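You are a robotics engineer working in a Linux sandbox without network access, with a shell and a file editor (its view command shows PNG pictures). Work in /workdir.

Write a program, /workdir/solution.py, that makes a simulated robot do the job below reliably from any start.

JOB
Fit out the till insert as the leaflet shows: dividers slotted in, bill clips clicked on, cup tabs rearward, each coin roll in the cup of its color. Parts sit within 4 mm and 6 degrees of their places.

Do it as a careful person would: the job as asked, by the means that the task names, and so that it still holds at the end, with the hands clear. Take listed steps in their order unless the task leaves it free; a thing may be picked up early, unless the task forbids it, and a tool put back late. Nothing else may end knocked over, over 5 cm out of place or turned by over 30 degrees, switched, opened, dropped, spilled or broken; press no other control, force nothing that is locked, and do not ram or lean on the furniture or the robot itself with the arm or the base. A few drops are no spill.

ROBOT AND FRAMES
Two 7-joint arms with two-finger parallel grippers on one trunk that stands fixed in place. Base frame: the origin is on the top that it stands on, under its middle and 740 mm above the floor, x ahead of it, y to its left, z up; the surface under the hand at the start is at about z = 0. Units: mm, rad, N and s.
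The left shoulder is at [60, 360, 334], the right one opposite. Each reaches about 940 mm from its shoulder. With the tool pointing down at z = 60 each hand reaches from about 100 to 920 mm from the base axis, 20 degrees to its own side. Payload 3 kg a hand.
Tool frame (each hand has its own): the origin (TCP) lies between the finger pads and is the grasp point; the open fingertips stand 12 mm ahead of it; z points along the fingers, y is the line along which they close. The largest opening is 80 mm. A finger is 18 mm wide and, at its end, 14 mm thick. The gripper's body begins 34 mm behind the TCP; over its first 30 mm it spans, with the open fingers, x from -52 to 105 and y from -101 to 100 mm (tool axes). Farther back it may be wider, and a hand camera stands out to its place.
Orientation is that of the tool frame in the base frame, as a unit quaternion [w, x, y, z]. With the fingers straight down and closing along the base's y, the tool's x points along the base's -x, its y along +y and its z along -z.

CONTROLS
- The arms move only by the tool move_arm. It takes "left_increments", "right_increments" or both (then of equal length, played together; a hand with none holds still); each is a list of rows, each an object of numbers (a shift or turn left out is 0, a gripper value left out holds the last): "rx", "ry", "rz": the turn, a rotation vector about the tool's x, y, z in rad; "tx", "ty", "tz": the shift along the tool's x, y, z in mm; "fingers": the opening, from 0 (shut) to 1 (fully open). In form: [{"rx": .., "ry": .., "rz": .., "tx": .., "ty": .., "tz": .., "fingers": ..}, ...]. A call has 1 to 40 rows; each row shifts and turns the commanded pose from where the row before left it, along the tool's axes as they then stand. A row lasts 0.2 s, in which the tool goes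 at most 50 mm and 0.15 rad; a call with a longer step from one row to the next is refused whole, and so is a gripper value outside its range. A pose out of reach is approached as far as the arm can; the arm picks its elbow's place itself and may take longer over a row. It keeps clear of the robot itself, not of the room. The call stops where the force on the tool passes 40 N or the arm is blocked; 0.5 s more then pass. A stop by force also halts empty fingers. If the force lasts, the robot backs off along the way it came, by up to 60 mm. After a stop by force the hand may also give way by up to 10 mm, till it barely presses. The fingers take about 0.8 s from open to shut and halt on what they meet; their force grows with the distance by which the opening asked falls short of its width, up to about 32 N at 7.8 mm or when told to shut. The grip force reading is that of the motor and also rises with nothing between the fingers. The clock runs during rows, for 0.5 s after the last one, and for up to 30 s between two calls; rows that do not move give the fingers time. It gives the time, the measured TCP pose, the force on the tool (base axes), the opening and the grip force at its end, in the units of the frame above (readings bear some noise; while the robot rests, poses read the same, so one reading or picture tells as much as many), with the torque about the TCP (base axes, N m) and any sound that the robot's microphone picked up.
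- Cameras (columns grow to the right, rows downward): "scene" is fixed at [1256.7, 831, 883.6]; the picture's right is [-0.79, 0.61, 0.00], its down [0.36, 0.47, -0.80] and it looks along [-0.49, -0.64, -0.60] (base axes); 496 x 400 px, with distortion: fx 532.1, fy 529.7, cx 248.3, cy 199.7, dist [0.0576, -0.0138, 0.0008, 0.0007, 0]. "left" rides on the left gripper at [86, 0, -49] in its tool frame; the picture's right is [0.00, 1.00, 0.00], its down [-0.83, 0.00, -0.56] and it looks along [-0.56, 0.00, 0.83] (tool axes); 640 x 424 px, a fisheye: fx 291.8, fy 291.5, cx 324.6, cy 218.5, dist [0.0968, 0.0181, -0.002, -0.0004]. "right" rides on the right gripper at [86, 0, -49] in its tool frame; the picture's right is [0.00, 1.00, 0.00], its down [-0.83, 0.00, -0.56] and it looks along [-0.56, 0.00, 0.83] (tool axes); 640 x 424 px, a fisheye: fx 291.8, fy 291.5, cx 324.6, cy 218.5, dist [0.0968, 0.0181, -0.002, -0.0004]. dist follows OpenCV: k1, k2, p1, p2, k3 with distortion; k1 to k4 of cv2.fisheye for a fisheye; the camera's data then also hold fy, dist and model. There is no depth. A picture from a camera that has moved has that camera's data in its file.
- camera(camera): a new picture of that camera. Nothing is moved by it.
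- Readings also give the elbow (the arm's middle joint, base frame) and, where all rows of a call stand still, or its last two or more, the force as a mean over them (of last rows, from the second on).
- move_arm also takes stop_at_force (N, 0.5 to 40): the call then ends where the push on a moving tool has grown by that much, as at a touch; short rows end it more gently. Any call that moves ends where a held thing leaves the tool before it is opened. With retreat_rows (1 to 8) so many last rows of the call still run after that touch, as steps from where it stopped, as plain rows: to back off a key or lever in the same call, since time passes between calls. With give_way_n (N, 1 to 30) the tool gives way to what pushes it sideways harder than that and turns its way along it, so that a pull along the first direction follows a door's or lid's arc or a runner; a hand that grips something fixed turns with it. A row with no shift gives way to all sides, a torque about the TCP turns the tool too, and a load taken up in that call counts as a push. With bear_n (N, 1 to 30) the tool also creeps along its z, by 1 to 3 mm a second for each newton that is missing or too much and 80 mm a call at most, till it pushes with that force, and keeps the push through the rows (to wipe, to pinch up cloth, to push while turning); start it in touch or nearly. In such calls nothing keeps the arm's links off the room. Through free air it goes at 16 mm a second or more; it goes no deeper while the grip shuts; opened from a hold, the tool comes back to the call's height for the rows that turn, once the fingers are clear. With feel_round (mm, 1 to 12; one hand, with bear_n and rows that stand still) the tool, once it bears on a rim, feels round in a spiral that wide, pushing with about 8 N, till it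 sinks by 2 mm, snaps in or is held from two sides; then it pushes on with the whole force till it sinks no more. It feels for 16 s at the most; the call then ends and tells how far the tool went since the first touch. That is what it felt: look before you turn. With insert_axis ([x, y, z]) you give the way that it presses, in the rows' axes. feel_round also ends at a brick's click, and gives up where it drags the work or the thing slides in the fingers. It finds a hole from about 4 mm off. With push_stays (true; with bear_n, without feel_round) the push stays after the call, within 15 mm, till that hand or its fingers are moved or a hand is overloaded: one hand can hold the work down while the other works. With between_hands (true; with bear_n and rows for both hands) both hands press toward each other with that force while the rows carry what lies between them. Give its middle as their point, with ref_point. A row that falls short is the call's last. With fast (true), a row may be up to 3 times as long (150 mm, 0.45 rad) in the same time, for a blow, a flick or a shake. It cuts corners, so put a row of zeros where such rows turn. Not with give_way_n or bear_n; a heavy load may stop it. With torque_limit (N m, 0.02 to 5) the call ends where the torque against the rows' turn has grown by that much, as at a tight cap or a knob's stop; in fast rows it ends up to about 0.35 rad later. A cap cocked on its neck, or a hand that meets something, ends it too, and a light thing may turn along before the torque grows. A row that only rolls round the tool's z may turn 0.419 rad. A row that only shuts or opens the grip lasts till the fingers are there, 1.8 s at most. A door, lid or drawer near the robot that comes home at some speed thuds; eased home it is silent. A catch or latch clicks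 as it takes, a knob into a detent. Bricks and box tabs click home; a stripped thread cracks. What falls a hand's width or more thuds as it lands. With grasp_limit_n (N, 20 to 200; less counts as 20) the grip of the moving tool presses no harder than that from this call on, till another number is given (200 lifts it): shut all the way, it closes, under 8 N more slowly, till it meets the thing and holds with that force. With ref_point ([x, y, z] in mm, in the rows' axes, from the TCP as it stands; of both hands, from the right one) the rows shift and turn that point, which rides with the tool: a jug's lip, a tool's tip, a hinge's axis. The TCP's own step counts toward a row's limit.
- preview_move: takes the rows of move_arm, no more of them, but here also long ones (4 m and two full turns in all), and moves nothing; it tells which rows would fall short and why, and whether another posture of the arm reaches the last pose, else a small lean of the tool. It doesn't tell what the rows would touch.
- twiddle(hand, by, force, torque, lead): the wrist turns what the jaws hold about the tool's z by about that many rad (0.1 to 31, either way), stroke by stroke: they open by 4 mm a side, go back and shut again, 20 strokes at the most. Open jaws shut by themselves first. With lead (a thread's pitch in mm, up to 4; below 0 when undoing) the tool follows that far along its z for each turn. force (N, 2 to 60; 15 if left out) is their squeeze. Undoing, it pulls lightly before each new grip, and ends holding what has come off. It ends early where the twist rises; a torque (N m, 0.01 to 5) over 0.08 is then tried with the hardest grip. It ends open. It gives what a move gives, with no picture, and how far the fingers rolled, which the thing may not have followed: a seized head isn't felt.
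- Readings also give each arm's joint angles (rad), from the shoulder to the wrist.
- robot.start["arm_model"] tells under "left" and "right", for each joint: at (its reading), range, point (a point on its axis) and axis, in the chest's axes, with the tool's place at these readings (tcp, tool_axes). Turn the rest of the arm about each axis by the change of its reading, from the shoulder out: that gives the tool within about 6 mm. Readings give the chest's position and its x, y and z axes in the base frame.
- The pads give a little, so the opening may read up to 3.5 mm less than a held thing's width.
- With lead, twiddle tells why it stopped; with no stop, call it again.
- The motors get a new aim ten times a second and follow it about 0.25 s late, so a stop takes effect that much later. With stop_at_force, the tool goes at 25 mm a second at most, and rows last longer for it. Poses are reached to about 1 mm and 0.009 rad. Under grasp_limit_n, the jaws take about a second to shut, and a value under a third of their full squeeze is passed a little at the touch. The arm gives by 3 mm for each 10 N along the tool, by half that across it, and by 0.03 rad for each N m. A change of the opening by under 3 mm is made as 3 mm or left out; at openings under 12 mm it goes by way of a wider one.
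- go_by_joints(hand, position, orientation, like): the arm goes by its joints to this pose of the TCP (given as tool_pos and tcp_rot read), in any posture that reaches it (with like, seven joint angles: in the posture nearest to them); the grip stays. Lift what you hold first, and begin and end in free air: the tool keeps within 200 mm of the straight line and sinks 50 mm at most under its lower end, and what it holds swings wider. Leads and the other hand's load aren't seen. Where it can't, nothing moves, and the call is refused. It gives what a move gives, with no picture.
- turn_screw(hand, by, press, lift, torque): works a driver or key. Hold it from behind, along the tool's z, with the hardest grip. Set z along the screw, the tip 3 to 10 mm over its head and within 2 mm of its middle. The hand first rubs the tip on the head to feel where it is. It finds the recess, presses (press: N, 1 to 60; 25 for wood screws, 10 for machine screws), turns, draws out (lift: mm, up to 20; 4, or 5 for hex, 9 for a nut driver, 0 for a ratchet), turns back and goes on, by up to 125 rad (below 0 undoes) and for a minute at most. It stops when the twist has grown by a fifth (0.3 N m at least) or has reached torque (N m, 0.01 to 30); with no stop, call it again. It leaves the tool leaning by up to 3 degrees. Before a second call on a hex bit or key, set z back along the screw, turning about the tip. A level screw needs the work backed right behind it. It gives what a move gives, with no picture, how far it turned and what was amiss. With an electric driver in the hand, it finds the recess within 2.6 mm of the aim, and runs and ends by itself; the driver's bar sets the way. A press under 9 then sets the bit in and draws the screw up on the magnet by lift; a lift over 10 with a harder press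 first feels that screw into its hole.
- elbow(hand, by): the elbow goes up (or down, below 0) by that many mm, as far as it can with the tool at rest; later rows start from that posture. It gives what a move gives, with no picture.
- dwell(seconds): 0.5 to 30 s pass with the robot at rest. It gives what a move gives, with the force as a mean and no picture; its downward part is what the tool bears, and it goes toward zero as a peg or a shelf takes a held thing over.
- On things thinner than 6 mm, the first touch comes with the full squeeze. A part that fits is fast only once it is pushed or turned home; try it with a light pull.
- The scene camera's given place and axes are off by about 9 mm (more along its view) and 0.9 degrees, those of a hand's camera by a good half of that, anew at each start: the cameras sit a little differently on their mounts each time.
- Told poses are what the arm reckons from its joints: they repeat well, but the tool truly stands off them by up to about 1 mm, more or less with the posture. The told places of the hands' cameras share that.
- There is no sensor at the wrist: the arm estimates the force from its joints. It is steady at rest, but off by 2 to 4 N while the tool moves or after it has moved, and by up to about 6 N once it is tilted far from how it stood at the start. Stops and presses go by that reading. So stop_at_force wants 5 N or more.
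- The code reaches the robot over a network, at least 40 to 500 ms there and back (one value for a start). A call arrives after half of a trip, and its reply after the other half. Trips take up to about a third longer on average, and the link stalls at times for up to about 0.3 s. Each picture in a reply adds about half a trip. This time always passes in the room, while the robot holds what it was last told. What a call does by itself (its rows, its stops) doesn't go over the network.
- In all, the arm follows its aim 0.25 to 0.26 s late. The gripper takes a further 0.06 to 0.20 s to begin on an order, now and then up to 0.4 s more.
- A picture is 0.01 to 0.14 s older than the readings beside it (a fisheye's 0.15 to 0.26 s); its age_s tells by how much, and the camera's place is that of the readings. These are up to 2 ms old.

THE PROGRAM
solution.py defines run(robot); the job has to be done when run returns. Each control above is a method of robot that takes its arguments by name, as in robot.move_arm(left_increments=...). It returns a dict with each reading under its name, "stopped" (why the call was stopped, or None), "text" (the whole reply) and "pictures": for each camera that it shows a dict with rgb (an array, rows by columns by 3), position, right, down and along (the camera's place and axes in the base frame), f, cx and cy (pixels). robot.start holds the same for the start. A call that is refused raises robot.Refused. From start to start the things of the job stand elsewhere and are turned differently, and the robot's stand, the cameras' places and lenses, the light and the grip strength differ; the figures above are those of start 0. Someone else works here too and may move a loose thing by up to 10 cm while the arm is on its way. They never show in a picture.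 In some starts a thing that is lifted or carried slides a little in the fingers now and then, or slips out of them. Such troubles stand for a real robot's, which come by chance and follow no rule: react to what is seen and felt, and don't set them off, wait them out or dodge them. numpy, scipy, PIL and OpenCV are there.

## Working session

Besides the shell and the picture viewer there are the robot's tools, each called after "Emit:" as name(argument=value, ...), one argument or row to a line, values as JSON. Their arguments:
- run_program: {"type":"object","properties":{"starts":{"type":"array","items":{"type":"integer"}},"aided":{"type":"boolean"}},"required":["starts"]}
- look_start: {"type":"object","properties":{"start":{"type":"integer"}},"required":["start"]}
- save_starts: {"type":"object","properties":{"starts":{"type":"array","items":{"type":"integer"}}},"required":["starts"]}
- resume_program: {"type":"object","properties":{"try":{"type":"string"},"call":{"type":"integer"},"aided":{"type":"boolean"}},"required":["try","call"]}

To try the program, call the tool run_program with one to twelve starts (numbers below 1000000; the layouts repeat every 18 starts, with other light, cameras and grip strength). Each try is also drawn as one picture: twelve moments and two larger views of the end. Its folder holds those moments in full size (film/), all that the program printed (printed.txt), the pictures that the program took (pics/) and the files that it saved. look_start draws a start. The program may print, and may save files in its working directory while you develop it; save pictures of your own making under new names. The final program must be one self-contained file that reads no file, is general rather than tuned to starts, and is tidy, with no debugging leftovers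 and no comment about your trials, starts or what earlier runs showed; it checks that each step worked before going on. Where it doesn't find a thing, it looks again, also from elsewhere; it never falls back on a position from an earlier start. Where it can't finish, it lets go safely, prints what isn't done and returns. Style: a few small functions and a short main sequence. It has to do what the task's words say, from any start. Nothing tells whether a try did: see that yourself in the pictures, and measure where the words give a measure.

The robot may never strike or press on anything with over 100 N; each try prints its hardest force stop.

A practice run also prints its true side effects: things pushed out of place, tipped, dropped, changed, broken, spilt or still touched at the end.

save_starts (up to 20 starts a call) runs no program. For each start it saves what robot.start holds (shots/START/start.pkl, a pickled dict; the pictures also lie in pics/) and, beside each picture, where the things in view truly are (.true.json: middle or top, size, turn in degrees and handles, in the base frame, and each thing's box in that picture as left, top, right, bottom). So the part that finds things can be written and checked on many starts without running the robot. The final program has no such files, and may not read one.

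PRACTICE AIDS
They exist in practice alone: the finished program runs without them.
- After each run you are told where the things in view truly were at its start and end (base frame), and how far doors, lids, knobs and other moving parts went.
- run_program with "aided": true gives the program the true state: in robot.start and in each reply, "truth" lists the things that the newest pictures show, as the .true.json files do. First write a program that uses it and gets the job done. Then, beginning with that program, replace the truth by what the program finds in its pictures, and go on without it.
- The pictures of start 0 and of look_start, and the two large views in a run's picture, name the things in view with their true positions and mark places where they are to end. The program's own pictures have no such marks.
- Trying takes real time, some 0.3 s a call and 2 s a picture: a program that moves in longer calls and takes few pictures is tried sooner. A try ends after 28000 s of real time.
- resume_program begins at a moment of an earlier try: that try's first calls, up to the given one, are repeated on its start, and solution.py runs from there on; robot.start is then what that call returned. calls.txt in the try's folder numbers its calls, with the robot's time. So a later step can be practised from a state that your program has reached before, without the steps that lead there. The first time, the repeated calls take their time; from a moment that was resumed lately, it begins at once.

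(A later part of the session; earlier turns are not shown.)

```bash
cd /workdir; wc -l src/*.py; cat src/a_geom.py src/b_shapes.py
```

```text
   73 src/a_geom.py
  189 src/b_shapes.py
  164 src/c_view.py
  127 src/d_find.py
  118 src/e_arm.py
  116 src/f_cell.py
  151 src/g_pick.py
  162 src/h_seat.py
 1100 total
"""Fit out the till insert: long divider, short dividers, bill clips, coin cups, coin rolls.

Parts are found by matching their known shapes to the hand cameras' pictures. Poses are 4x4
matrices in the base frame; lengths are in mm and angles in degrees unless said otherwise.
"""
import collections
import functools
import itertools

import cv2
import numpy as np
from scipy import fft
from scipy.spatial.transform import Rotation

inv, norm = np.linalg.inv, np.linalg.norm


class Trouble(Exception):
    """A step did not work."""


# ---------------------------------------------------------------- poses

def pose(x=0.0, y=0.0, z=0.0, yaw=0.0, pitch=0.0, roll=0.0):
    T = np.eye(4)
    T[:3, :3] = Rotation.from_euler("ZYX", [yaw, pitch, roll], degrees=True).as_matrix()
    T[:3, 3] = x, y, z
    return T


def nudge(step):
    """The pose made of a shift (mm) and a rotation vector (degrees)."""
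    T = pose(*step[:3])
    T[:3, :3] = Rotation.from_rotvec(step[3:], degrees=True).as_matrix()
    return T


def step_between(A, B):
    """The nudge, in A's axes, that leads from A to B."""
    D = inv(A) @ B
    return np.r_[D[:3, 3], Rotation.from_matrix(D[:3, :3]).as_rotvec(degrees=True)]


def apart(A, B):
    """Distance and angle between two poses."""
    step = step_between(A, B)
    return norm(step[:3]), norm(step[3:])


def near(A, B, distance, angle):
    return bool(np.all(np.less(apart(A, B), (distance, angle))))


def place(T, points):
    return np.asarray(points, float) @ T[:3, :3].T + T[:3, 3]


def raised(T, height):
    return pose(z=height) @ T


def heading(T):
    return np.degrees(np.arctan2(T[1, 0], T[0, 0]))


def levelled(T):
    return pose(*T[:2, 3], 0, heading(T))


def unit(v):
    return v / (norm(v, axis=-1, keepdims=True) + 1e-12)


# ---------------------------------------------------------------- shapes

TRAY_FLOOR = 4.0


def box(x0, x1, y0, y1, z0, z1, frame=np.eye(4)):
    """A solid block, as the pose of its middle and its half sizes."""
    low, high = np.array([x0, y0, z0], float), np.array([x1, y1, z1], float)
    return frame @ pose(*(low + high) / 2), abs(high - low) / 2


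def box_lines(block, bottom=True):
    T, half = block
    corners = [np.array(c) for c in itertools.product((-1, 1), repeat=3)]
    return [place(T, [a * half, b * half]) for a, b in itertools.combinations(corners, 2)
            if (a != b).sum() == 1 and (bottom or a[2] + b[2] >= 0)]


def rectangle(x0, x1, y0, y1, z):
    ring = [(x0, y0, z), (x1, y0, z), (x1, y1, z), (x0, y1, z)]
    return [np.array([ring[i - 1], ring[i]], float) for i in range(4)]


def dots(lines, spacing):
    """Points along the lines, and the direction of the line at each."""
    points, ways = [], []
    for a, b in lines:
        count = max(1, round((norm(b - a) - 2) / spacing))
        points += [a + (b - a) * (i + 0.75) / (count + 0.5) for i in range(count)]
        ways += [unit(b - a)] * count
    return np.array(points), np.array(ways)


def hidden(points, eye, blocks):
    """Which points have one of the blocks between them and the eye."""
    covered = np.zeros(len(points), bool)
    for T, half in blocks:
        start, way = (points - T[:3, 3]) @ T[:3, :3], (eye - points) @ T[:3, :3] + 1e-9
        a, b = (0.2 - half - start) / way, (half - 0.2 - start) / way
        enter, leave = np.minimum(a, b).max(1), np.maximum(a, b).min(1)
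        covered |= (leave > np.maximum(enter, 0)) & (enter < 1)
    return covered


def gap(points, blocks):
    """The least distance from any of the points to any of the blocks; below 0 inside one."""
    least = np.inf
    for T, half in blocks:
        out = abs((points - T[:3, 3]) @ T[:3, :3]) - half
        least = min(least, (norm(np.maximum(out, 0), axis=1) + np.minimum(out.max(1), 0)).min())
    return least


def lattice(xs, ys, zs):
    return np.stack(np.meshgrid(xs, ys, zs, indexing="ij"), -1).reshape(-1, 3).astype(float)


class Shape:
    """A part made of blocks, with the lines that show on it and the points where it has a known colour."""
    cue = "light"

    def __init__(self, blocks, lines, spacing, paint, rest=TRAY_FLOOR):
        self.blocks, self.paint, self.rest = blocks, paint, rest
        self.points, self.ways = dots(lines, spacing)
        self.size = norm(self.points[:, :2], axis=1).max()

    def outline(self, eye):
        seen = ~hidden(self.points, eye, self.blocks)
        return self.points[seen], self.ways[seen]


class RollShape:
    """A coin roll along x, with a paper band near each end. Being round, it is outlined by tint, not by shade."""
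    cue, size = "tint", 33

    def __init__(self, colour):
        self.radius = r = DIAMETERS[colour] / 2
        self.blocks, self.rest = [box(-33, 33, -r, r, -r, r)], TRAY_FLOOR + r
        self.paint = [(colour, lattice((-16, -8, 0, 8, 16), (-0.6 * r, 0.6 * r), [0.5 * r]))]
        self.paint += [("tan", lattice((-26, 26), (-0.3 * r, 0, 0.3 * r), [r]))]

    def outline(self, eye):
        r, facing = self.radius, np.arctan2(eye[2], eye[1])
        reach = np.arccos(min(r / norm(eye[1:]), 1))
        sides = [np.array([[x, r * np.cos(a), r * np.sin(a)] for x in (-22, 22)])
                 for a in (facing - reach, facing + reach)]
        turn = facing + reach * np.linspace(-0.75, 0.75, 7)
        rings = [np.c_[np.full(7, x), r * np.cos(turn), r * np.sin(turn)] for x in (-29.3, -22.3, 22.3, 29.3)]
        return dots(sides + [ring[i:i + 2] for ring in rings for i in range(6)], 2.5)


# Insert: origin on the table under its middle, x toward the cups.
WALL_TOP, FLOOR, INSIDE = 36.0, 5.0, 116.0
LEDGE_X, SLOT_X, CUP_X, STUD_X, FRONT_X = -123.7, 44.2, 95.0, -133.5, 138.5
SLOT_YS, STUD_YS = (-38.67, 38.67), (-77.33, 0.0, 77.33)
CUP_YS = {"blue": -87.0, "green": -29.0, "orange": 29.0, "grey": 87.0}
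DIAMETERS = {"blue": 22.0, "green": 19.0, "orange": 25.0, "grey": 27.0}
# Clip: origin in the middle of its head, x toward its foot; the strip slopes down.
STRIP, FOOT = pose(9, 0, 0, pitch=20.1), pose(98.4, 0, -33.8)


def insert_shape():
    walls = [box(-143.6, LEDGE_X, -121, 121, 0, WALL_TOP), box(FRONT_X, 143.6, -121, 121, 0, WALL_TOP)]
    walls += [box(-143.6, 143.6, s * INSIDE, s * 121, 0, WALL_TOP) for s in (-1, 1)]
    studs = [box(STUD_X - 2.85, STUD_X + 2.85, y - 2.85, y + 2.85, WALL_TOP, 42.7) for y in STUD_YS]
    lines = rectangle(-143.6, 143.6, -121, 121, WALL_TOP) + 2 * sum((box_lines(stud, False) for stud in studs), [])
    for z in (FLOOR, WALL_TOP):
        lines += rectangle(LEDGE_X, FRONT_X, -INSIDE, INSIDE, z)
    for y in CUP_YS.values():
        lines += rectangle(CUP_X - 12.1, CUP_X + 12.1, y - 16.1, y + 16.1, FLOOR + 0.7)
    for s, t in itertools.product((-1, 1), repeat=2):
        lines += rectangle(SLOT_X + t * 3, SLOT_X + t * 6, s * INSIDE, s * (INSIDE - 5.8), 36.6)
        lines += rectangle(LEDGE_X, LEDGE_X + 5.8, s * SLOT_YS[1] + t * 3, s * SLOT_YS[1] + t * 6, 36.6)
    patch = lattice((-6, 0, 6), (-9, 0, 9), [FLOOR])
    return Shape(walls + studs, lines, 6, [(c, patch + (CUP_X, y, 0)) for c, y in CUP_YS.items()], 0)


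def divider_shape(length, rib_places=()):
    """Along x, origin under its middle; the ribs are on its +y face."""
    plate = box(-length / 2, length / 2, -2, 2, 0, 36)
    ribs = [box(x + s * 2.5, x + s * 5.6, 2, 7, 0, 33) for x in rib_places for s in (-1, 1)]
    ends = [line for line in box_lines(plate, False) if line[0, 0] == line[1, 0]]
    lines = box_lines(plate, False) + 2 * ends + sum((box_lines(rib, False) for rib in ribs), [])
    top, end = lattice(np.linspace(-0.48, 0.48, 24) * length, [0], [36]), lattice((5, 8, 11, 14), [0], [0])
    paint = [("bright", top), ("bright", top[:4]), ("bright", top[-4:])]
    paint += [("dim", s * end + (s * length / 2, 0, 36)) for s in (-1, 1)]
    return Shape([plate] + ribs, lines, 4, paint)


def clip_shape():
    head, foot = box(-8.8, 8.8, -9.9, 9.9, -7.8, 7.8), box(-5.9, 5.9, -8.7, 8.7, -3.9, 3.9, FOOT)
    strip = box(0, 88.8, -7, 7, -1.5, 1.5, STRIP)
    along = [line for line in box_lines(strip) if norm(line[1] - line[0]) > 50]
    paint = [("red", lattice((-5, 4), (-6, 6), (-4, 4))), ("red", place(FOOT, lattice([1], (-5, -2, 2, 5), [0])))]
    return Shape([head, foot, strip], 2 * box_lines(head) + box_lines(foot) + along, 3.5, paint)


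def cup_shape(colour):
    """Origin under its middle, tab at -x."""
    tab = box(-42, -37, -14.6, 14.6, 30, 54)
    walls = [box(-42, 42, s * 25, s * 28, 8, 30) for s in (-1, 1)]
    walls += [box(s * 39, s * 42, -28, 28, 8, 30) for s in (-1, 1)]
    lines = rectangle(-42, 42, -28, 28, 30) + rectangle(-39, 39, -25, 25, 30) + 2 * box_lines(tab, False)
    lines += [np.array([[-39, y, 15.2], [39, y, 15.2]]) for y in (-25, 25)]
    return Shape(walls + [tab], lines, 4, [(colour, lattice(range(-30, 31, 15), (-21, -14, 14, 21), [26]))])


def tray_shape():
    """The dividers' tray, with its rim, the rail for the clips and the pegs for dividers and rolls."""
    rail = box(21.5, 37.5, -35, 119.5, 4, 35)
    pegs = [box(-114 + s * 2.5, -114 + s * 7.5, y - 6, y + 6, 4, 19) for s in (-1, 1) for y in (-85, 85)]
    pegs += [box(x - 6, x + 6, y + s * 2.5, y + s * 7.5, 4, 19) for s in (-1, 1) for x in (-19, 101) for y in (-112, -72)]
    pegs += [box(x - 5, x + 5, y - 2, y + 2, 4, 12) for x in (-66, -12) for y in (25, 55, 88, 112.4)]
    rim = [box(s * 145, s * 149, -138, 138, 0, 10) for s in (-1, 1)] + [box(-149, 149, s * 134, s * 138, 0, 10) for s in (-1, 1)]
    lines = rectangle(-149, 149, -138, 138, 10) + sum((box_lines(block, False) for block in [rail, rail] + pegs), [])
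    return Shape([rail] + pegs + rim, lines, 6, [("brown", lattice(range(-135, 136, 45), range(-120, 121, 40), [4]))], 0)


SHAPES = {"insert": insert_shape(), "short divider": divider_shape(165),
          "long divider": divider_shape(231, SLOT_YS), "clip": clip_shape(), "tray": tray_shape()}
SHAPES.update({f"{colour} cup": cup_shape(colour) for colour in CUP_YS})
SHAPES.update({f"{colour} roll": RollShape(colour) for colour in CUP_YS})


class Part:
    """A thing, where it is believed to be, and how well the pictures bore that out."""

    def __init__(self, name, at, score=0.0):
        self.name, self.at, self.score = name, at, score
        self.kind, self.shape = name.split()[-1], SHAPES[name]
        if self.kind == "roll":
            self.at = pose(*at[:3, 3], heading(at), -np.degrees(np.arcsin(at[2, 0])))

    def blocks(self):
        return [(self.at @ T, half) for T, half in self.shape.blocks]


def blocks_of(parts):
    return [block for part in parts for block in part.blocks()]


def hand_blocks(tool, opening):
    """The fingers and the gripper's body, as they stand in the way of a view."""
    half = opening / 2
    tips = [box(-10, 10, s * (half - 0.5), s * (half + 15), -9, 13, tool) for s in (-1, 1)]
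    roots = [box(-12, 12, s * (half + 6), s * (half + 28), -40, -8, tool) for s in (-1, 1)]
    return tips + roots + [box(-25, 25, -102, 102, -100, -34, tool)]
```

```bash
cd /workdir; cat src/c_view.py src/d_find.py
```

```text
# ---------------------------------------------------------------- pictures and fitting

def edge_field(image):
    """Per pixel: the edge's strength split by direction (two layers), and its whole strength plus the grain's."""
    image = cv2.GaussianBlur(image, (0, 0), 0.7)
    gx, gy = (cv2.Sobel(image, -1, *d, scale=1 / 8) for d in ((1, 0), (0, 1)))
    xx, yy, xy = (gx * gx).sum(2), (gy * gy).sum(2), (gx * gy).sum(2)
    return np.dstack([xx - yy, 2 * xy, xx + yy + 0.03 + 3 * np.percentile(xx + yy, 40)])


def lookup(image, pixels):
    pixels = pixels.astype(np.float32)
    return cv2.remap(image, pixels[..., 0], pixels[..., 1], cv2.INTER_LINEAR)


class View:
    """One fisheye picture of a hand camera. `mount` is that camera's shared mounting correction."""

    def __init__(self, picture, tool, opening, mount):
        axes = np.array([picture["right"], picture["down"], picture["along"]], float).T
        self.told = pose(*picture["position"])
        self.told[:3, :3] = Rotation.from_matrix(axes).as_matrix()
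        self.focal = np.array([picture["f"], picture["fy"]])
        self.centre = np.array([picture["cx"], picture["cy"]])
        self.lens = np.r_[picture["dist"][::-1], 1]
        self.tool, self.mount = tool, mount
        self.rgb = picture["rgb"].astype(np.float32)
        logs = np.log(cv2.GaussianBlur(self.rgb, (0, 0), 0.8) + 12)
        self.images = {"light": np.sqrt(self.rgb + 10), "tint": 14 * (logs - logs.mean(2, keepdims=True))}
        self.edges = {cue: edge_field(image) for cue, image in self.images.items()}
        self.screens = hand_blocks(tool, opening)

    @property
    def frame(self):
        return self.told @ self.mount

    @property
    def eye(self):
        return self.frame[:3, 3]

    def pixels(self, points):
        q = place(inv(self.frame), points)
        off = np.hypot(q[..., 0], q[..., 1]) + 1e-9
        angle = np.minimum(np.arctan2(off, q[..., 2]), 1.5)
        return q[..., :2] * (angle * np.polyval(self.lens, angle ** 2) / off)[..., None] * self.focal + self.centre

    def rays(self, pixels):
        flat = (np.asarray(pixels, float) - self.centre) / self.focal
        angle = off = norm(flat, axis=-1, keepdims=True) + 1e-9
        for _ in range(10):
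            angle = off / np.polyval(self.lens, angle ** 2)
        return np.concatenate([flat * np.sin(angle) / off, np.cos(angle)], -1) @ self.frame[:3, :3].T

    def shows(self, points, blocks=()):
        pixels, size = self.pixels(points), np.array(self.rgb.shape[1::-1])
        inside = ((pixels > 4) & (pixels < size - 5)).all(1) & (norm(pixels - self.centre, axis=1) < 340)
        return inside & ~hidden(points, self.eye, self.screens + list(blocks))


class Trace:
    """The lines of a shape in one view, with the picture's edge strength sampled across each of them."""

    def __init__(self, view, shape, at, reach, blocks=()):
        points, ways = shape.outline(place(inv(at), view.eye))
        points, ways = place(at, points), ways @ at[:3, :3].T
        seen = view.shows(points, blocks)
        self.view, self.points, self.count = view, points[seen], seen.sum()
        self.pixels = view.pixels(self.points)
        self.across = unit(view.pixels(self.points + ways[seen] / 2) - self.pixels)[:, ::-1] * [1, -1]
        self.offsets = np.arange(-reach - 1, reach + 1.01, 0.5)
        if self.count:
            along = self.across[:, None, ::-1] * [-1, 1]
            line = self.pixels[:, None] + self.across[:, None] * self.offsets[:, None]
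            field = sum(lookup(view.edges[shape.cue], line + k * along) for k in (-1.2, 0, 1.2)) / 3
            nx, ny = self.across.T[:, :, None]
            self.power = field[..., 0] * (nx * nx - ny * ny) + field[..., 1] * 2 * nx * ny
            self.clear = np.maximum(self.power, 0) / (field[..., 2] + 1e-9)

    def slopes(self, frame):
        """Pixels across each line per mm and per degree of a nudge of the points in that frame."""
        moves = [frame @ nudge(0.1 * step) @ inv(frame) for step in np.eye(6)]
        shifts = [self.view.pixels(place(move, self.points)) - self.pixels for move in moves]
        return np.array([(shift * self.across).sum(1) for shift in shifts]).T / 0.1

    def peaks(self):
        """How clear an edge runs through each sampled place."""
        top = cv2.dilate(self.power, np.ones((1, 5), np.uint8))
        return self.clear * (self.power >= top)

    def nearest(self, reach):
        """The offset of the likeliest edge at each point, and its clearness."""
        merit = (self.peaks() * np.exp(-0.8 * (self.offsets / reach) ** 2))[:, 1:-1]
        row, best = np.arange(self.count), merit.argmax(1) + 1
        a, b, c = (np.sqrt(np.maximum(self.power[row, best + k], 0)) for k in (-1, 0, 1))
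        between = np.clip(0.25 * (a - c) / np.minimum(a - 2 * b + c, -1e-6), -0.5, 0.5)
        return self.offsets[best] + between, self.peaks()[row, best]


def traces(views, shape, at, reach, blocks=()):
    return [t for t in (Trace(view, shape, at, reach, blocks) for view in views) if t.count > 3]


def solve(slopes, offsets, clearness, reach, so_far, spread):
    """Robust least squares for a step that moves the lines onto the edges, held back by `spread`."""
    step, hold = np.zeros(len(spread)), 1 / (np.asarray(spread, float) + 1e-4) ** 2
    for scale in (reach, reach / 2, reach / 3, reach / 4):
        weight = 0.3 * clearness / (1 + ((offsets - slopes @ step) / max(scale, 0.5)) ** 2) ** 2
        step = np.linalg.solve(slopes.T * weight @ slopes + np.diag(hold),
                               slopes.T * weight @ offsets - hold * so_far)
    return step


def best_guess(found, frame, spread):
    """Of many trial nudges within the spread, the one that lays most lines on edges."""
    trials = np.random.default_rng(0).uniform(-1.5, 1.5, (3000, 6)) * spread
    trials *= np.linspace(0, 1, len(trials))[:, None] ** 0.25
    merit = np.zeros(len(trials))
    for trace in found:
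        peaks = cv2.GaussianBlur(trace.peaks(), (0, 0), 2.5, sigmaY=0.01)
        index = np.rint((trace.slopes(frame) @ trials.T - trace.offsets[0]) * 2).astype(int)
        merit += np.take_along_axis(peaks, index.clip(0, peaks.shape[1] - 1), 1).sum(0)
    return trials[merit.argmax()]


def agreement(views, shape, at, blocks=()):
    """How well the pictures bear the shape out at this pose, from 0 to 1."""
    found = traces(views, shape, at, 2, blocks)
    hits = [(t.peaks() * np.exp(-0.5 * (t.offsets / 1.2) ** 2)).max(1) for t in found]
    return float(np.concatenate(hits + [np.zeros(5)]).mean())


def fit(views, shape, at, spread, axes=None, blocks=(), search=True):
    """Fit a pose to the pictures. `spread` is how far it may be off along and about `axes` (mm, degrees)."""
    frame = pose(*at[:3, 3]) if axes is None else axes
    spread, total = np.asarray(spread, float), np.zeros(6)

    def moved():
        return frame @ nudge(total) @ inv(frame) @ at

    for share in (1, 0.35) if search else ():
        total += best_guess(traces(views, shape, moved(), 30 * share, blocks), frame @ nudge(total), spread * share)
    for reach in (4, 3, 2, 2):
        found = traces(views, shape, moved(), reach, blocks)
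        if found:
            offsets, clearness = np.concatenate([t.nearest(reach) for t in found], 1)
            slopes = np.concatenate([t.slopes(frame @ nudge(total)) for t in found])
            total += solve(slopes, offsets, clearness, reach, total, spread)
    return moved(), agreement(views, shape, moved(), blocks)


def calibrate(views, insert):
    """Find a hand camera's mounting error, and the insert's pose with it, from several views of the insert."""
    mount, spread = views[0].mount, [20, 20, 0.3, 0, 0, 5, 8, 8, 8, 1, 1, 1]
    at, so_far = insert.at, np.zeros(12)
    for reach in (16, 16, 12, 12, 8, 8, 5, 4, 3, 2, 2, 2):
        found = traces(views, insert.shape, at, reach)
        offsets, clearness = np.concatenate([t.nearest(reach) for t in found], 1)
        slopes = np.concatenate([np.c_[t.slopes(at), -t.slopes(t.view.frame)] for t in found])
        step = solve(slopes, offsets, clearness, reach, so_far, spread)
        at, mount[:] = at @ nudge(step[:6]), mount @ nudge(step[6:])
        so_far += step
    return at


# ---------------------------------------------------------------- finding parts

# Colours as (log red/green, log blue/green).
VIVID = {"blue": (-0.5, 0.6), "green": (-0.78, -0.44), "orange": (0.6, -0.52), "red": (0.85, 0.0)}
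PALE = {"grey": (-0.06, 0.1), "tan": (0.1, -0.22), "brown": (0.1, -0.1)}
CELL, REACH = 1.5, 330


@functools.lru_cache(32)
def likeness(view, colour):
    """How much each pixel of the view has that colour, from 0 to 1."""
    logs = np.log(cv2.GaussianBlur(view.rgb, (0, 0), 0.6) + 8)
    tint, light = logs[..., ::2] - logs[..., 1:2], logs.min(2)
    if colour in ("bright", "dim"):
        bright = np.clip((light - cv2.GaussianBlur(light, (0, 0), 6) - 0.08) / 0.25, 0, 1)
        return bright if colour == "bright" else 1 - bright
    if colour in PALE:
        return np.exp(-(norm(tint - np.float32(PALE[colour]), axis=-1) / 0.2) ** 2)
    u, w = VIVID[colour]
    along, aside = (tint @ np.float32(way) / (u * u + w * w) for way in ((u, w), (-w, u)))
    return np.clip((along - 0.3) / 0.3, 0, 1) * np.exp(-(aside / (0.4 * np.maximum(along, 0.1))) ** 2)


def paint_match(views, shape, at, blocks=()):
    """How well the worst of the shape's colours shows at this pose."""
    worst = 1.0
    for colour, points in shape.paint:
        points = place(at, points)
        seen = [lookup(likeness(v, colour), v.pixels(points)[None])[0, v.shows(points, blocks)] for v in views]
        worst = min(worst, np.concatenate(seen + [[0.5]]).mean())
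    return worst


def examine(views, name, at, spread, blocks=()):
    """The part fitted near this pose, scored by its lines and its colours."""
    at, lines = fit(views, SHAPES[name], at, spread, blocks=blocks)
    return Part(name, at, lines * min(1.0, 0.2 + 1.3 * paint_match(views, SHAPES[name], at, blocks)))


def from_above(views, centre, height, cue, colour):
    """The views laid out on a level plane, x down the rows: edges by direction (two layers), and the colour."""
    steps = np.arange(-REACH, REACH, CELL)
    points = lattice(steps + centre[0], steps + centre[1], [height])
    total, count = 0, 0.3
    for view in views:
        pixels = view.pixels(points).reshape(len(steps), -1, 2)
        seen = view.shows(points).reshape(len(steps), -1, 1)
        edges = edge_field(lookup(view.images[cue], pixels))
        layers = np.dstack([edges[..., :2] / edges[..., 2:], lookup(likeness(view, colour), pixels)])
        total, count = total + seen * layers, count + seen
    return cv2.GaussianBlur(np.float32(total / count), (0, 0), 0.8).transpose(2, 0, 1)


def scan(views, shape, rest, centre):
    """The likeliest poses of a shape that rests so, tried at every place and turn near the centre."""
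    points, ways = shape.outline(place(inv(rest), (0, 0, 1e4)))
    points, ways = place(rest, points), ways @ rest[:3, :3].T
    colour, spots = shape.paint[0][0], place(rest, shape.paint[0][1])
    level = np.percentile(points[:, 2], 65)
    keep = (abs(points[:, 2] - level) < 12) & (abs(ways[:, 2]) < 0.7)
    points, ways = points[keep], np.arctan2(ways[keep, 1], ways[keep, 0])
    layers = from_above(views, centre, level, shape.cue, colour)
    spectra, peaks = fft.rfft2(layers), []
    for yaw in np.arange(-180, 180, 200 / shape.size):
        double, stencils = 2 * (ways + np.radians(yaw)), np.zeros(layers.shape, np.float32)
        for stencil, where, weight in zip(stencils, (points, points, spots), (np.cos(double), -np.sin(double), 0.4)):
            cells = np.rint(-place(pose(yaw=yaw), where)[:, :2] / CELL).astype(int)
            np.add.at(stencil, tuple(cells.T), weight / len(where))
        merit = fft.irfft2((fft.rfft2(stencils) * spectra).sum(0))
        for _ in range(4):
            i, j = np.unravel_index(merit.argmax(), merit.shape)
            peaks.append((merit[i, j], pose(*(np.array([i, j]) * CELL - REACH + centre[:2]), 0, yaw) @ rest))
            merit[max(i - 12, 0):i + 12, max(j - 12, 0):j + 12] = -1
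    best = []
    for _, at in sorted(peaks, key=lambda peak: -peak[0])[:80]:
        if not any(near(at, other, 15, 25) for other in best):
            best.append(at)
    return best[:12]


def clip_guesses(views, centre):
    """Poses of clips that join two red spots a clip's length apart."""
    steps = np.arange(-REACH, REACH, 3.0)
    points = lattice(steps + centre[0], steps + centre[1], np.arange(5, 62, 4))
    total, count = 0, 0
    for view in views:
        seen, red = view.shows(points), cv2.GaussianBlur(likeness(view, "red"), (0, 0), 3.5)
        found = lookup(red, view.pixels(points).reshape(len(steps), -1, 2)).ravel()
        total, count = total + seen * np.log(found + 0.03), count + seen
    redness, spots = np.exp(total / np.maximum(count, 1)) * (count > 1), []
    while redness.max() > 0.15 and len(spots) < 10:
        spots.append(points[redness.argmax()])
        redness[norm((points - spots[-1]) * (1, 1, 0.6), axis=1) < 17] = 0
    guesses, axis = [], unit(FOOT[:3, 3])
    for head, foot in itertools.permutations(spots, 2):
        if abs(norm(foot - head) - norm(FOOT[:3, 3])) < 12:
            way = unit(foot - head)
            for roll in (0, 90, 180, 270):
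                along = pose(*(head + foot) / 2, np.degrees(np.arctan2(way[1], way[0])), -np.degrees(np.arcsin(way[2])), roll)
                guesses.append(along @ pose(pitch=np.degrees(np.arcsin(axis[2]))) @ pose(*-FOOT[:3, 3] / 2))
    return guesses


def overlap(part, others):
    return gap(np.array([T[:3, 3] for T, _ in part.blocks()]), blocks_of(others)) < 3


def search(views, name, centre, known=()):
    """The places near the centre where the views show such a part, the best first."""
    shape = SHAPES[name]
    if name == "clip":
        guesses, spread = clip_guesses(views, centre), [3, 3, 4, 5, 5, 5]
    else:
        guesses, spread = scan(views, shape, pose(z=shape.rest), centre), [3, 3, 3] + [200 / shape.size] * 3
    parts = [examine(views, name, at, spread) for at in guesses]
    if name in ("insert", "tray"):
        best = max(parts, key=lambda part: part.score)
        for yaw in (0, 90, 180, 270):
            at, _ = fit(views, shape, levelled(best.at) @ pose(yaw=yaw), [14, 14, 5, 0, 0, 2.5])
            parts.append(examine(views, name, at, spread))
    found = []
    for part in sorted(parts, key=lambda part: -part.score):
        if not overlap(part, found + list(known)):
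            found.append(part)
    return found
```

```bash
cd /workdir; cat src/e_arm.py src/f_cell.py
```

```text
# ---------------------------------------------------------------- arms

DOWN = pose(pitch=180)
CAMERA = pose(86, 0, -49, pitch=-34.2)
CRUISE = 135.0


def viewpoint(target, distance, yaw, elevation):
    """The tool pose from which the hand's camera looks at the target."""
    tool = pose(yaw=yaw, pitch=elevation - 55.8) @ DOWN
    return pose(*(target - place(tool @ CAMERA, (0, 0, distance)))) @ tool


class Arm:
    """One arm: the pose last commanded (`aim`), the pose read (`tool`), and what it holds."""

    def __init__(self, robot, side):
        self.robot, self.side, self.sign = robot, side, 1 if side == "left" else -1
        self.mount, self.hold, self.parked, self.heard = np.eye(4), None, False, ""
        self.read(robot.start)
        self.aim = self.tool

    def read(self, reply):
        self.tool = pose(*reply[f"{self.side}_tool_pos"])
        self.tool[:3, :3] = Rotation.from_quat(np.roll(reply[f"{self.side}_tcp_rot"], -1)).as_matrix()
        self.opening, self.heard = reply[f"{self.side}_grip_width"], self.heard + reply["text"]

    def order(self, control, **arguments):
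        """Give an order; says whether the arm carried it out to its end."""
        try:
            reply = control(**arguments)
            self.read(reply)
            through = not reply["stopped"] and near(self.aim, self.tool, 16, 4)
        except self.robot.Refused as refusal:
            log("refused", refusal)
            through = False
        if not through:
            self.aim = self.tool
        return through

    def play(self, rows, **options):
        return self.order(self.robot.move_arm, **{f"{self.side}_increments": rows}, **options)

    def move(self, target, pace=30, **options):
        """Go straight to a near pose; says whether the hand got there."""
        start, whole, rows = self.aim, step_between(self.aim, target), []
        count = min(int(max(norm(whole[:3]) / pace, norm(whole[3:]) / 8)) + 1, 40)
        for share in np.arange(1, count + 1) / count:
            then = start @ nudge(whole * share)
            step, self.aim = step_between(self.aim, then) * np.repeat([1, np.pi / 180], 3), then
            rows.append(dict(zip(("tx", "ty", "tz", "rx", "ry", "rz"), step.tolist())))
        return self.play(rows, **options)

    def bearing(self, tool):
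        return np.degrees(np.arctan2(tool[1, 3] - 360 * self.sign, tool[0, 3] - 60))

    def winding(self, tool):
        """How far the wrist's last joint stands from the middle of its range with the tool at that pose."""
        _, _, z, w = Rotation.from_matrix((tool @ DOWN)[:3, :3]).as_quat()
        return (self.sign * (np.degrees(2 * np.arctan2(z, w)) - self.bearing(tool)) + 225) % 360 - 180

    def swing(self, target):
        """Go by the joints to a pose in free air, and end there with the elbow up."""
        like = np.radians([-self.sign * self.bearing(target), 12, 0, 126, 0, 46, self.winding(target) - 45])
        turn, self.aim = np.roll(Rotation.from_matrix(target[:3, :3]).as_quat(), 1), target
        return self.order(self.robot.go_by_joints, hand=self.side, position=target[:3, 3].tolist(),
                          orientation=turn.tolist(), like=like.tolist())

    def travel(self, target):
        """Go up, across and down to a pose."""
        self.parked = False
        up, over = (raised(T, max(0, CRUISE - T[2, 3])) for T in (self.aim, target))
        for go, goal in ((self.move, up), (self.swing, over), (self.move, target)):
            if not near(self.aim, goal, 0.01, 0.01) and not go(goal):
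                raise Trouble(f"the {self.side} hand did not get where it should")

    def slack(self):
        """What must be added to a pose for the tool to stand there."""
        return self.aim @ inv(self.tool)

    def reach(self, target):
        """Go to a near pose in free air, as exactly as the arm can."""
        for _ in range(3):
            if not self.move(self.slack() @ target, pace=15):
                raise Trouble(f"the {self.side} hand was held up")
            if near(self.tool, target, 0.4, 0.2):
                break

    def ease(self, target, force=8):
        """Go slowly to a near pose; says whether the hand got there without meeting that force."""
        return self.move(target, pace=4, stop_at_force=force)

    def grip(self, opening):
        if abs(opening - self.opening) > 1 or opening == 0:
            self.play([{"fingers": float(min(opening / 80, 1))}])

    def let_go(self):
        self.hold = None
        self.grip(self.opening + 13)
        self.move(self.aim @ pose(z=-50), pace=15)

    def look(self):
        self.read(self.robot.dwell(seconds=0.5))
        return View(self.robot.camera(camera=self.side)["pictures"][self.side], self.tool, self.opening, self.mount)

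    def look_at(self, target, distance, yaw, elevation):
        """A picture of the target; the yaw is given for the right arm and mirrored for the left."""
        if not self.hold:
            self.grip(80)
        self.travel(viewpoint(target, distance, -self.sign * yaw, elevation))
        return self.look()

    def park(self):
        if not self.parked:
            self.travel(pose(450, 450 * self.sign, 300, -40 * self.sign) @ DOWN)
            self.parked = True


# ---------------------------------------------------------------- the workplace

Step = collections.namedtuple("Step", "name seat")
STEPS = [Step("long divider", pose(SLOT_X, 0, FLOOR, 90))]
STEPS += [Step("short divider", pose((LEDGE_X + SLOT_X - 2) / 2, y, FLOOR)) for y in SLOT_YS]
STEPS += [Step("clip", pose(STUD_X, y, WALL_TOP + 8)) for y in STUD_YS]
STEPS += [Step(f"{colour} cup", pose(CUP_X, y, FLOOR)) for colour, y in CUP_YS.items()]
STEPS += [Step(f"{colour} roll", pose(CUP_X, y, FLOOR + 4.5 + DIAMETERS[colour] / 2)) for colour, y in CUP_YS.items()]
LIKELY, SURE = 0.38, 0.5


class Cell:
    """The two arms, the insert, the numbers of the steps done, the loose things, and grasps that failed."""

    def __init__(self, robot):
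        self.left, self.right = Arm(robot, "left"), Arm(robot, "right")
        self.insert, self.done, self.loose, self.failed = None, set(), [], []

    def other(self, arm):
        return self.right if arm is self.left else self.left

    def use(self, arm):
        """Get the other arm out of this one's way."""
        self.other(arm).park()
        return arm

    def arm_for(self, at):
        return self.left if at[1, 3] > self.insert.at[1, 3] else self.right

    def seated(self, but=None):
        return [Part(STEPS[k].name, self.insert.at @ STEPS[k].seat) for k in self.done - {but}]

    def fit_insert(self, views, blocks=()):
        """The insert's pose as these views show it, or None if it is not where it was."""
        at, score = fit(views, self.insert.shape, self.insert.at, [3, 3, 1.5, 0.4, 0.4, 1],
                        blocks=blocks_of(self.seated()) + list(blocks))
        log("insert", score, step_between(self.insert.at, at)); keep("insert", views, [Part("insert", at)])
        return at if score > 0.45 else None


def find_insert(cell, arm):
    for target, yaw in (((510, 0, 0), 0), ((540, 120, 0), 30), ((540, -120, 0), 60)):
        found = search([cell.use(arm).look_at(target, 400, yaw, 85)], "insert", target)[0]
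        log("find insert", found.score, found.at)
        if found.score > 0.25:
            cell.insert = Part("insert", levelled(found.at))
            return
    raise Trouble("the insert is not in sight")


def calibrate_camera(cell, arm):
    for _ in range(3):
        middle = place(cell.insert.at, (0, 0, 20))
        views = [cell.use(arm).look_at(middle, *how)
                 for how in ((270, 0, 85), (250, -50, 62), (250, 70, 60), (250, 170, 62), (270, 170, 85))]
        at = calibrate(views, cell.insert)
        scores = [agreement([view], cell.insert.shape, at) for view in views]
        log("calibrated", arm.side, np.array(scores) * 10, step_between(np.eye(4), arm.mount), at)
        if min(scores) > SURE:
            cell.insert.at = levelled(at)
            return
        arm.mount[:] = np.eye(4)
        find_insert(cell, arm)
    raise Trouble("the pictures of the insert do not agree")


def survey(cell, turn=0):
    """Look over the table, place by place, until every part still needed has been seen."""
    wanted = collections.Counter(["tray"] + [step.name for k, step in enumerate(STEPS) if k not in cell.done])
    found = []
    for x, y in ((30, -290), (30, 290), (0, 0), (-80, -520), (-80, 520)):
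        sure = [part for part in found if part.score > SURE]
        missing = wanted - collections.Counter(part.name for part in sure)
        if not missing:
            break
        arm, centre = cell.use(cell.left if y > 0 else cell.right), cell.insert.at[:3, 3] + (x, y, 0)
        views = [arm.look_at(centre + (20, aside, 0), 340, turn, elevation)
                 for aside, elevation in ((-80, 85), (80, 85), (0, 62))]
        for name in filter(missing.get, SHAPES):
            parts = search(views, name, centre, cell.seated() + [part for part in found if part.score > SURE])
            found += [part for part in parts if part.score > LIKELY]
            log("survey", y, name, *[(round(p.score, 2), p.at) for p in parts[:wanted[name] + 1] if p.score > .25])
        keep("survey", views, found)
    cell.loose = []
    for part in sorted(found, key=lambda part: -part.score):
        if wanted[part.name] and not overlap(part, cell.loose):
            cell.loose.append(part)
            wanted[part.name] -= 1


def sits_home(cell, views, k):
    """Whether the views show the part of step k in its place."""
    name, seat = STEPS[k].name, cell.insert.at @ STEPS[k].seat
    blocks = blocks_of(cell.seated(but=k) + [cell.insert])
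    guesses = [seat] + [seat @ pose(z=15, pitch=tilt) for tilt in (-9, 9) if "divider" in name]
    found = max((examine(views, name, at, [2.5] * 6, blocks) for at in guesses), key=lambda part: part.score)
    off = step_between(seat, found.at) * ((0.5, 1, 1, 0, 1, 1) if found.kind == "roll" else 1)
    log("home?", name, found.score, off); keep("home", views, [found])
    return found.score > 0.25 and norm(off[:3]) < 4 and norm(off[3:]) < 6


def misplaced(cell, arm, numbers):
    """Look at the insert, and from other sides if need be: which of these steps' parts are not in place."""
    for sides in (((260, 0, 82), (260, 100, 52)), ((230, 60, 80), (260, -30, 58), (260, 160, 60))):
        views = [cell.use(arm).look_at(place(cell.insert.at, (20, 0, 20)), *how) for how in sides]
        at = cell.fit_insert(views)
        if at is None:
            find_insert(cell, arm)
            continue
        cell.insert.at = levelled(at)
        numbers = {k for k in numbers if not sits_home(cell, views, k)}
        if not numbers:
            break
    return numbers
```

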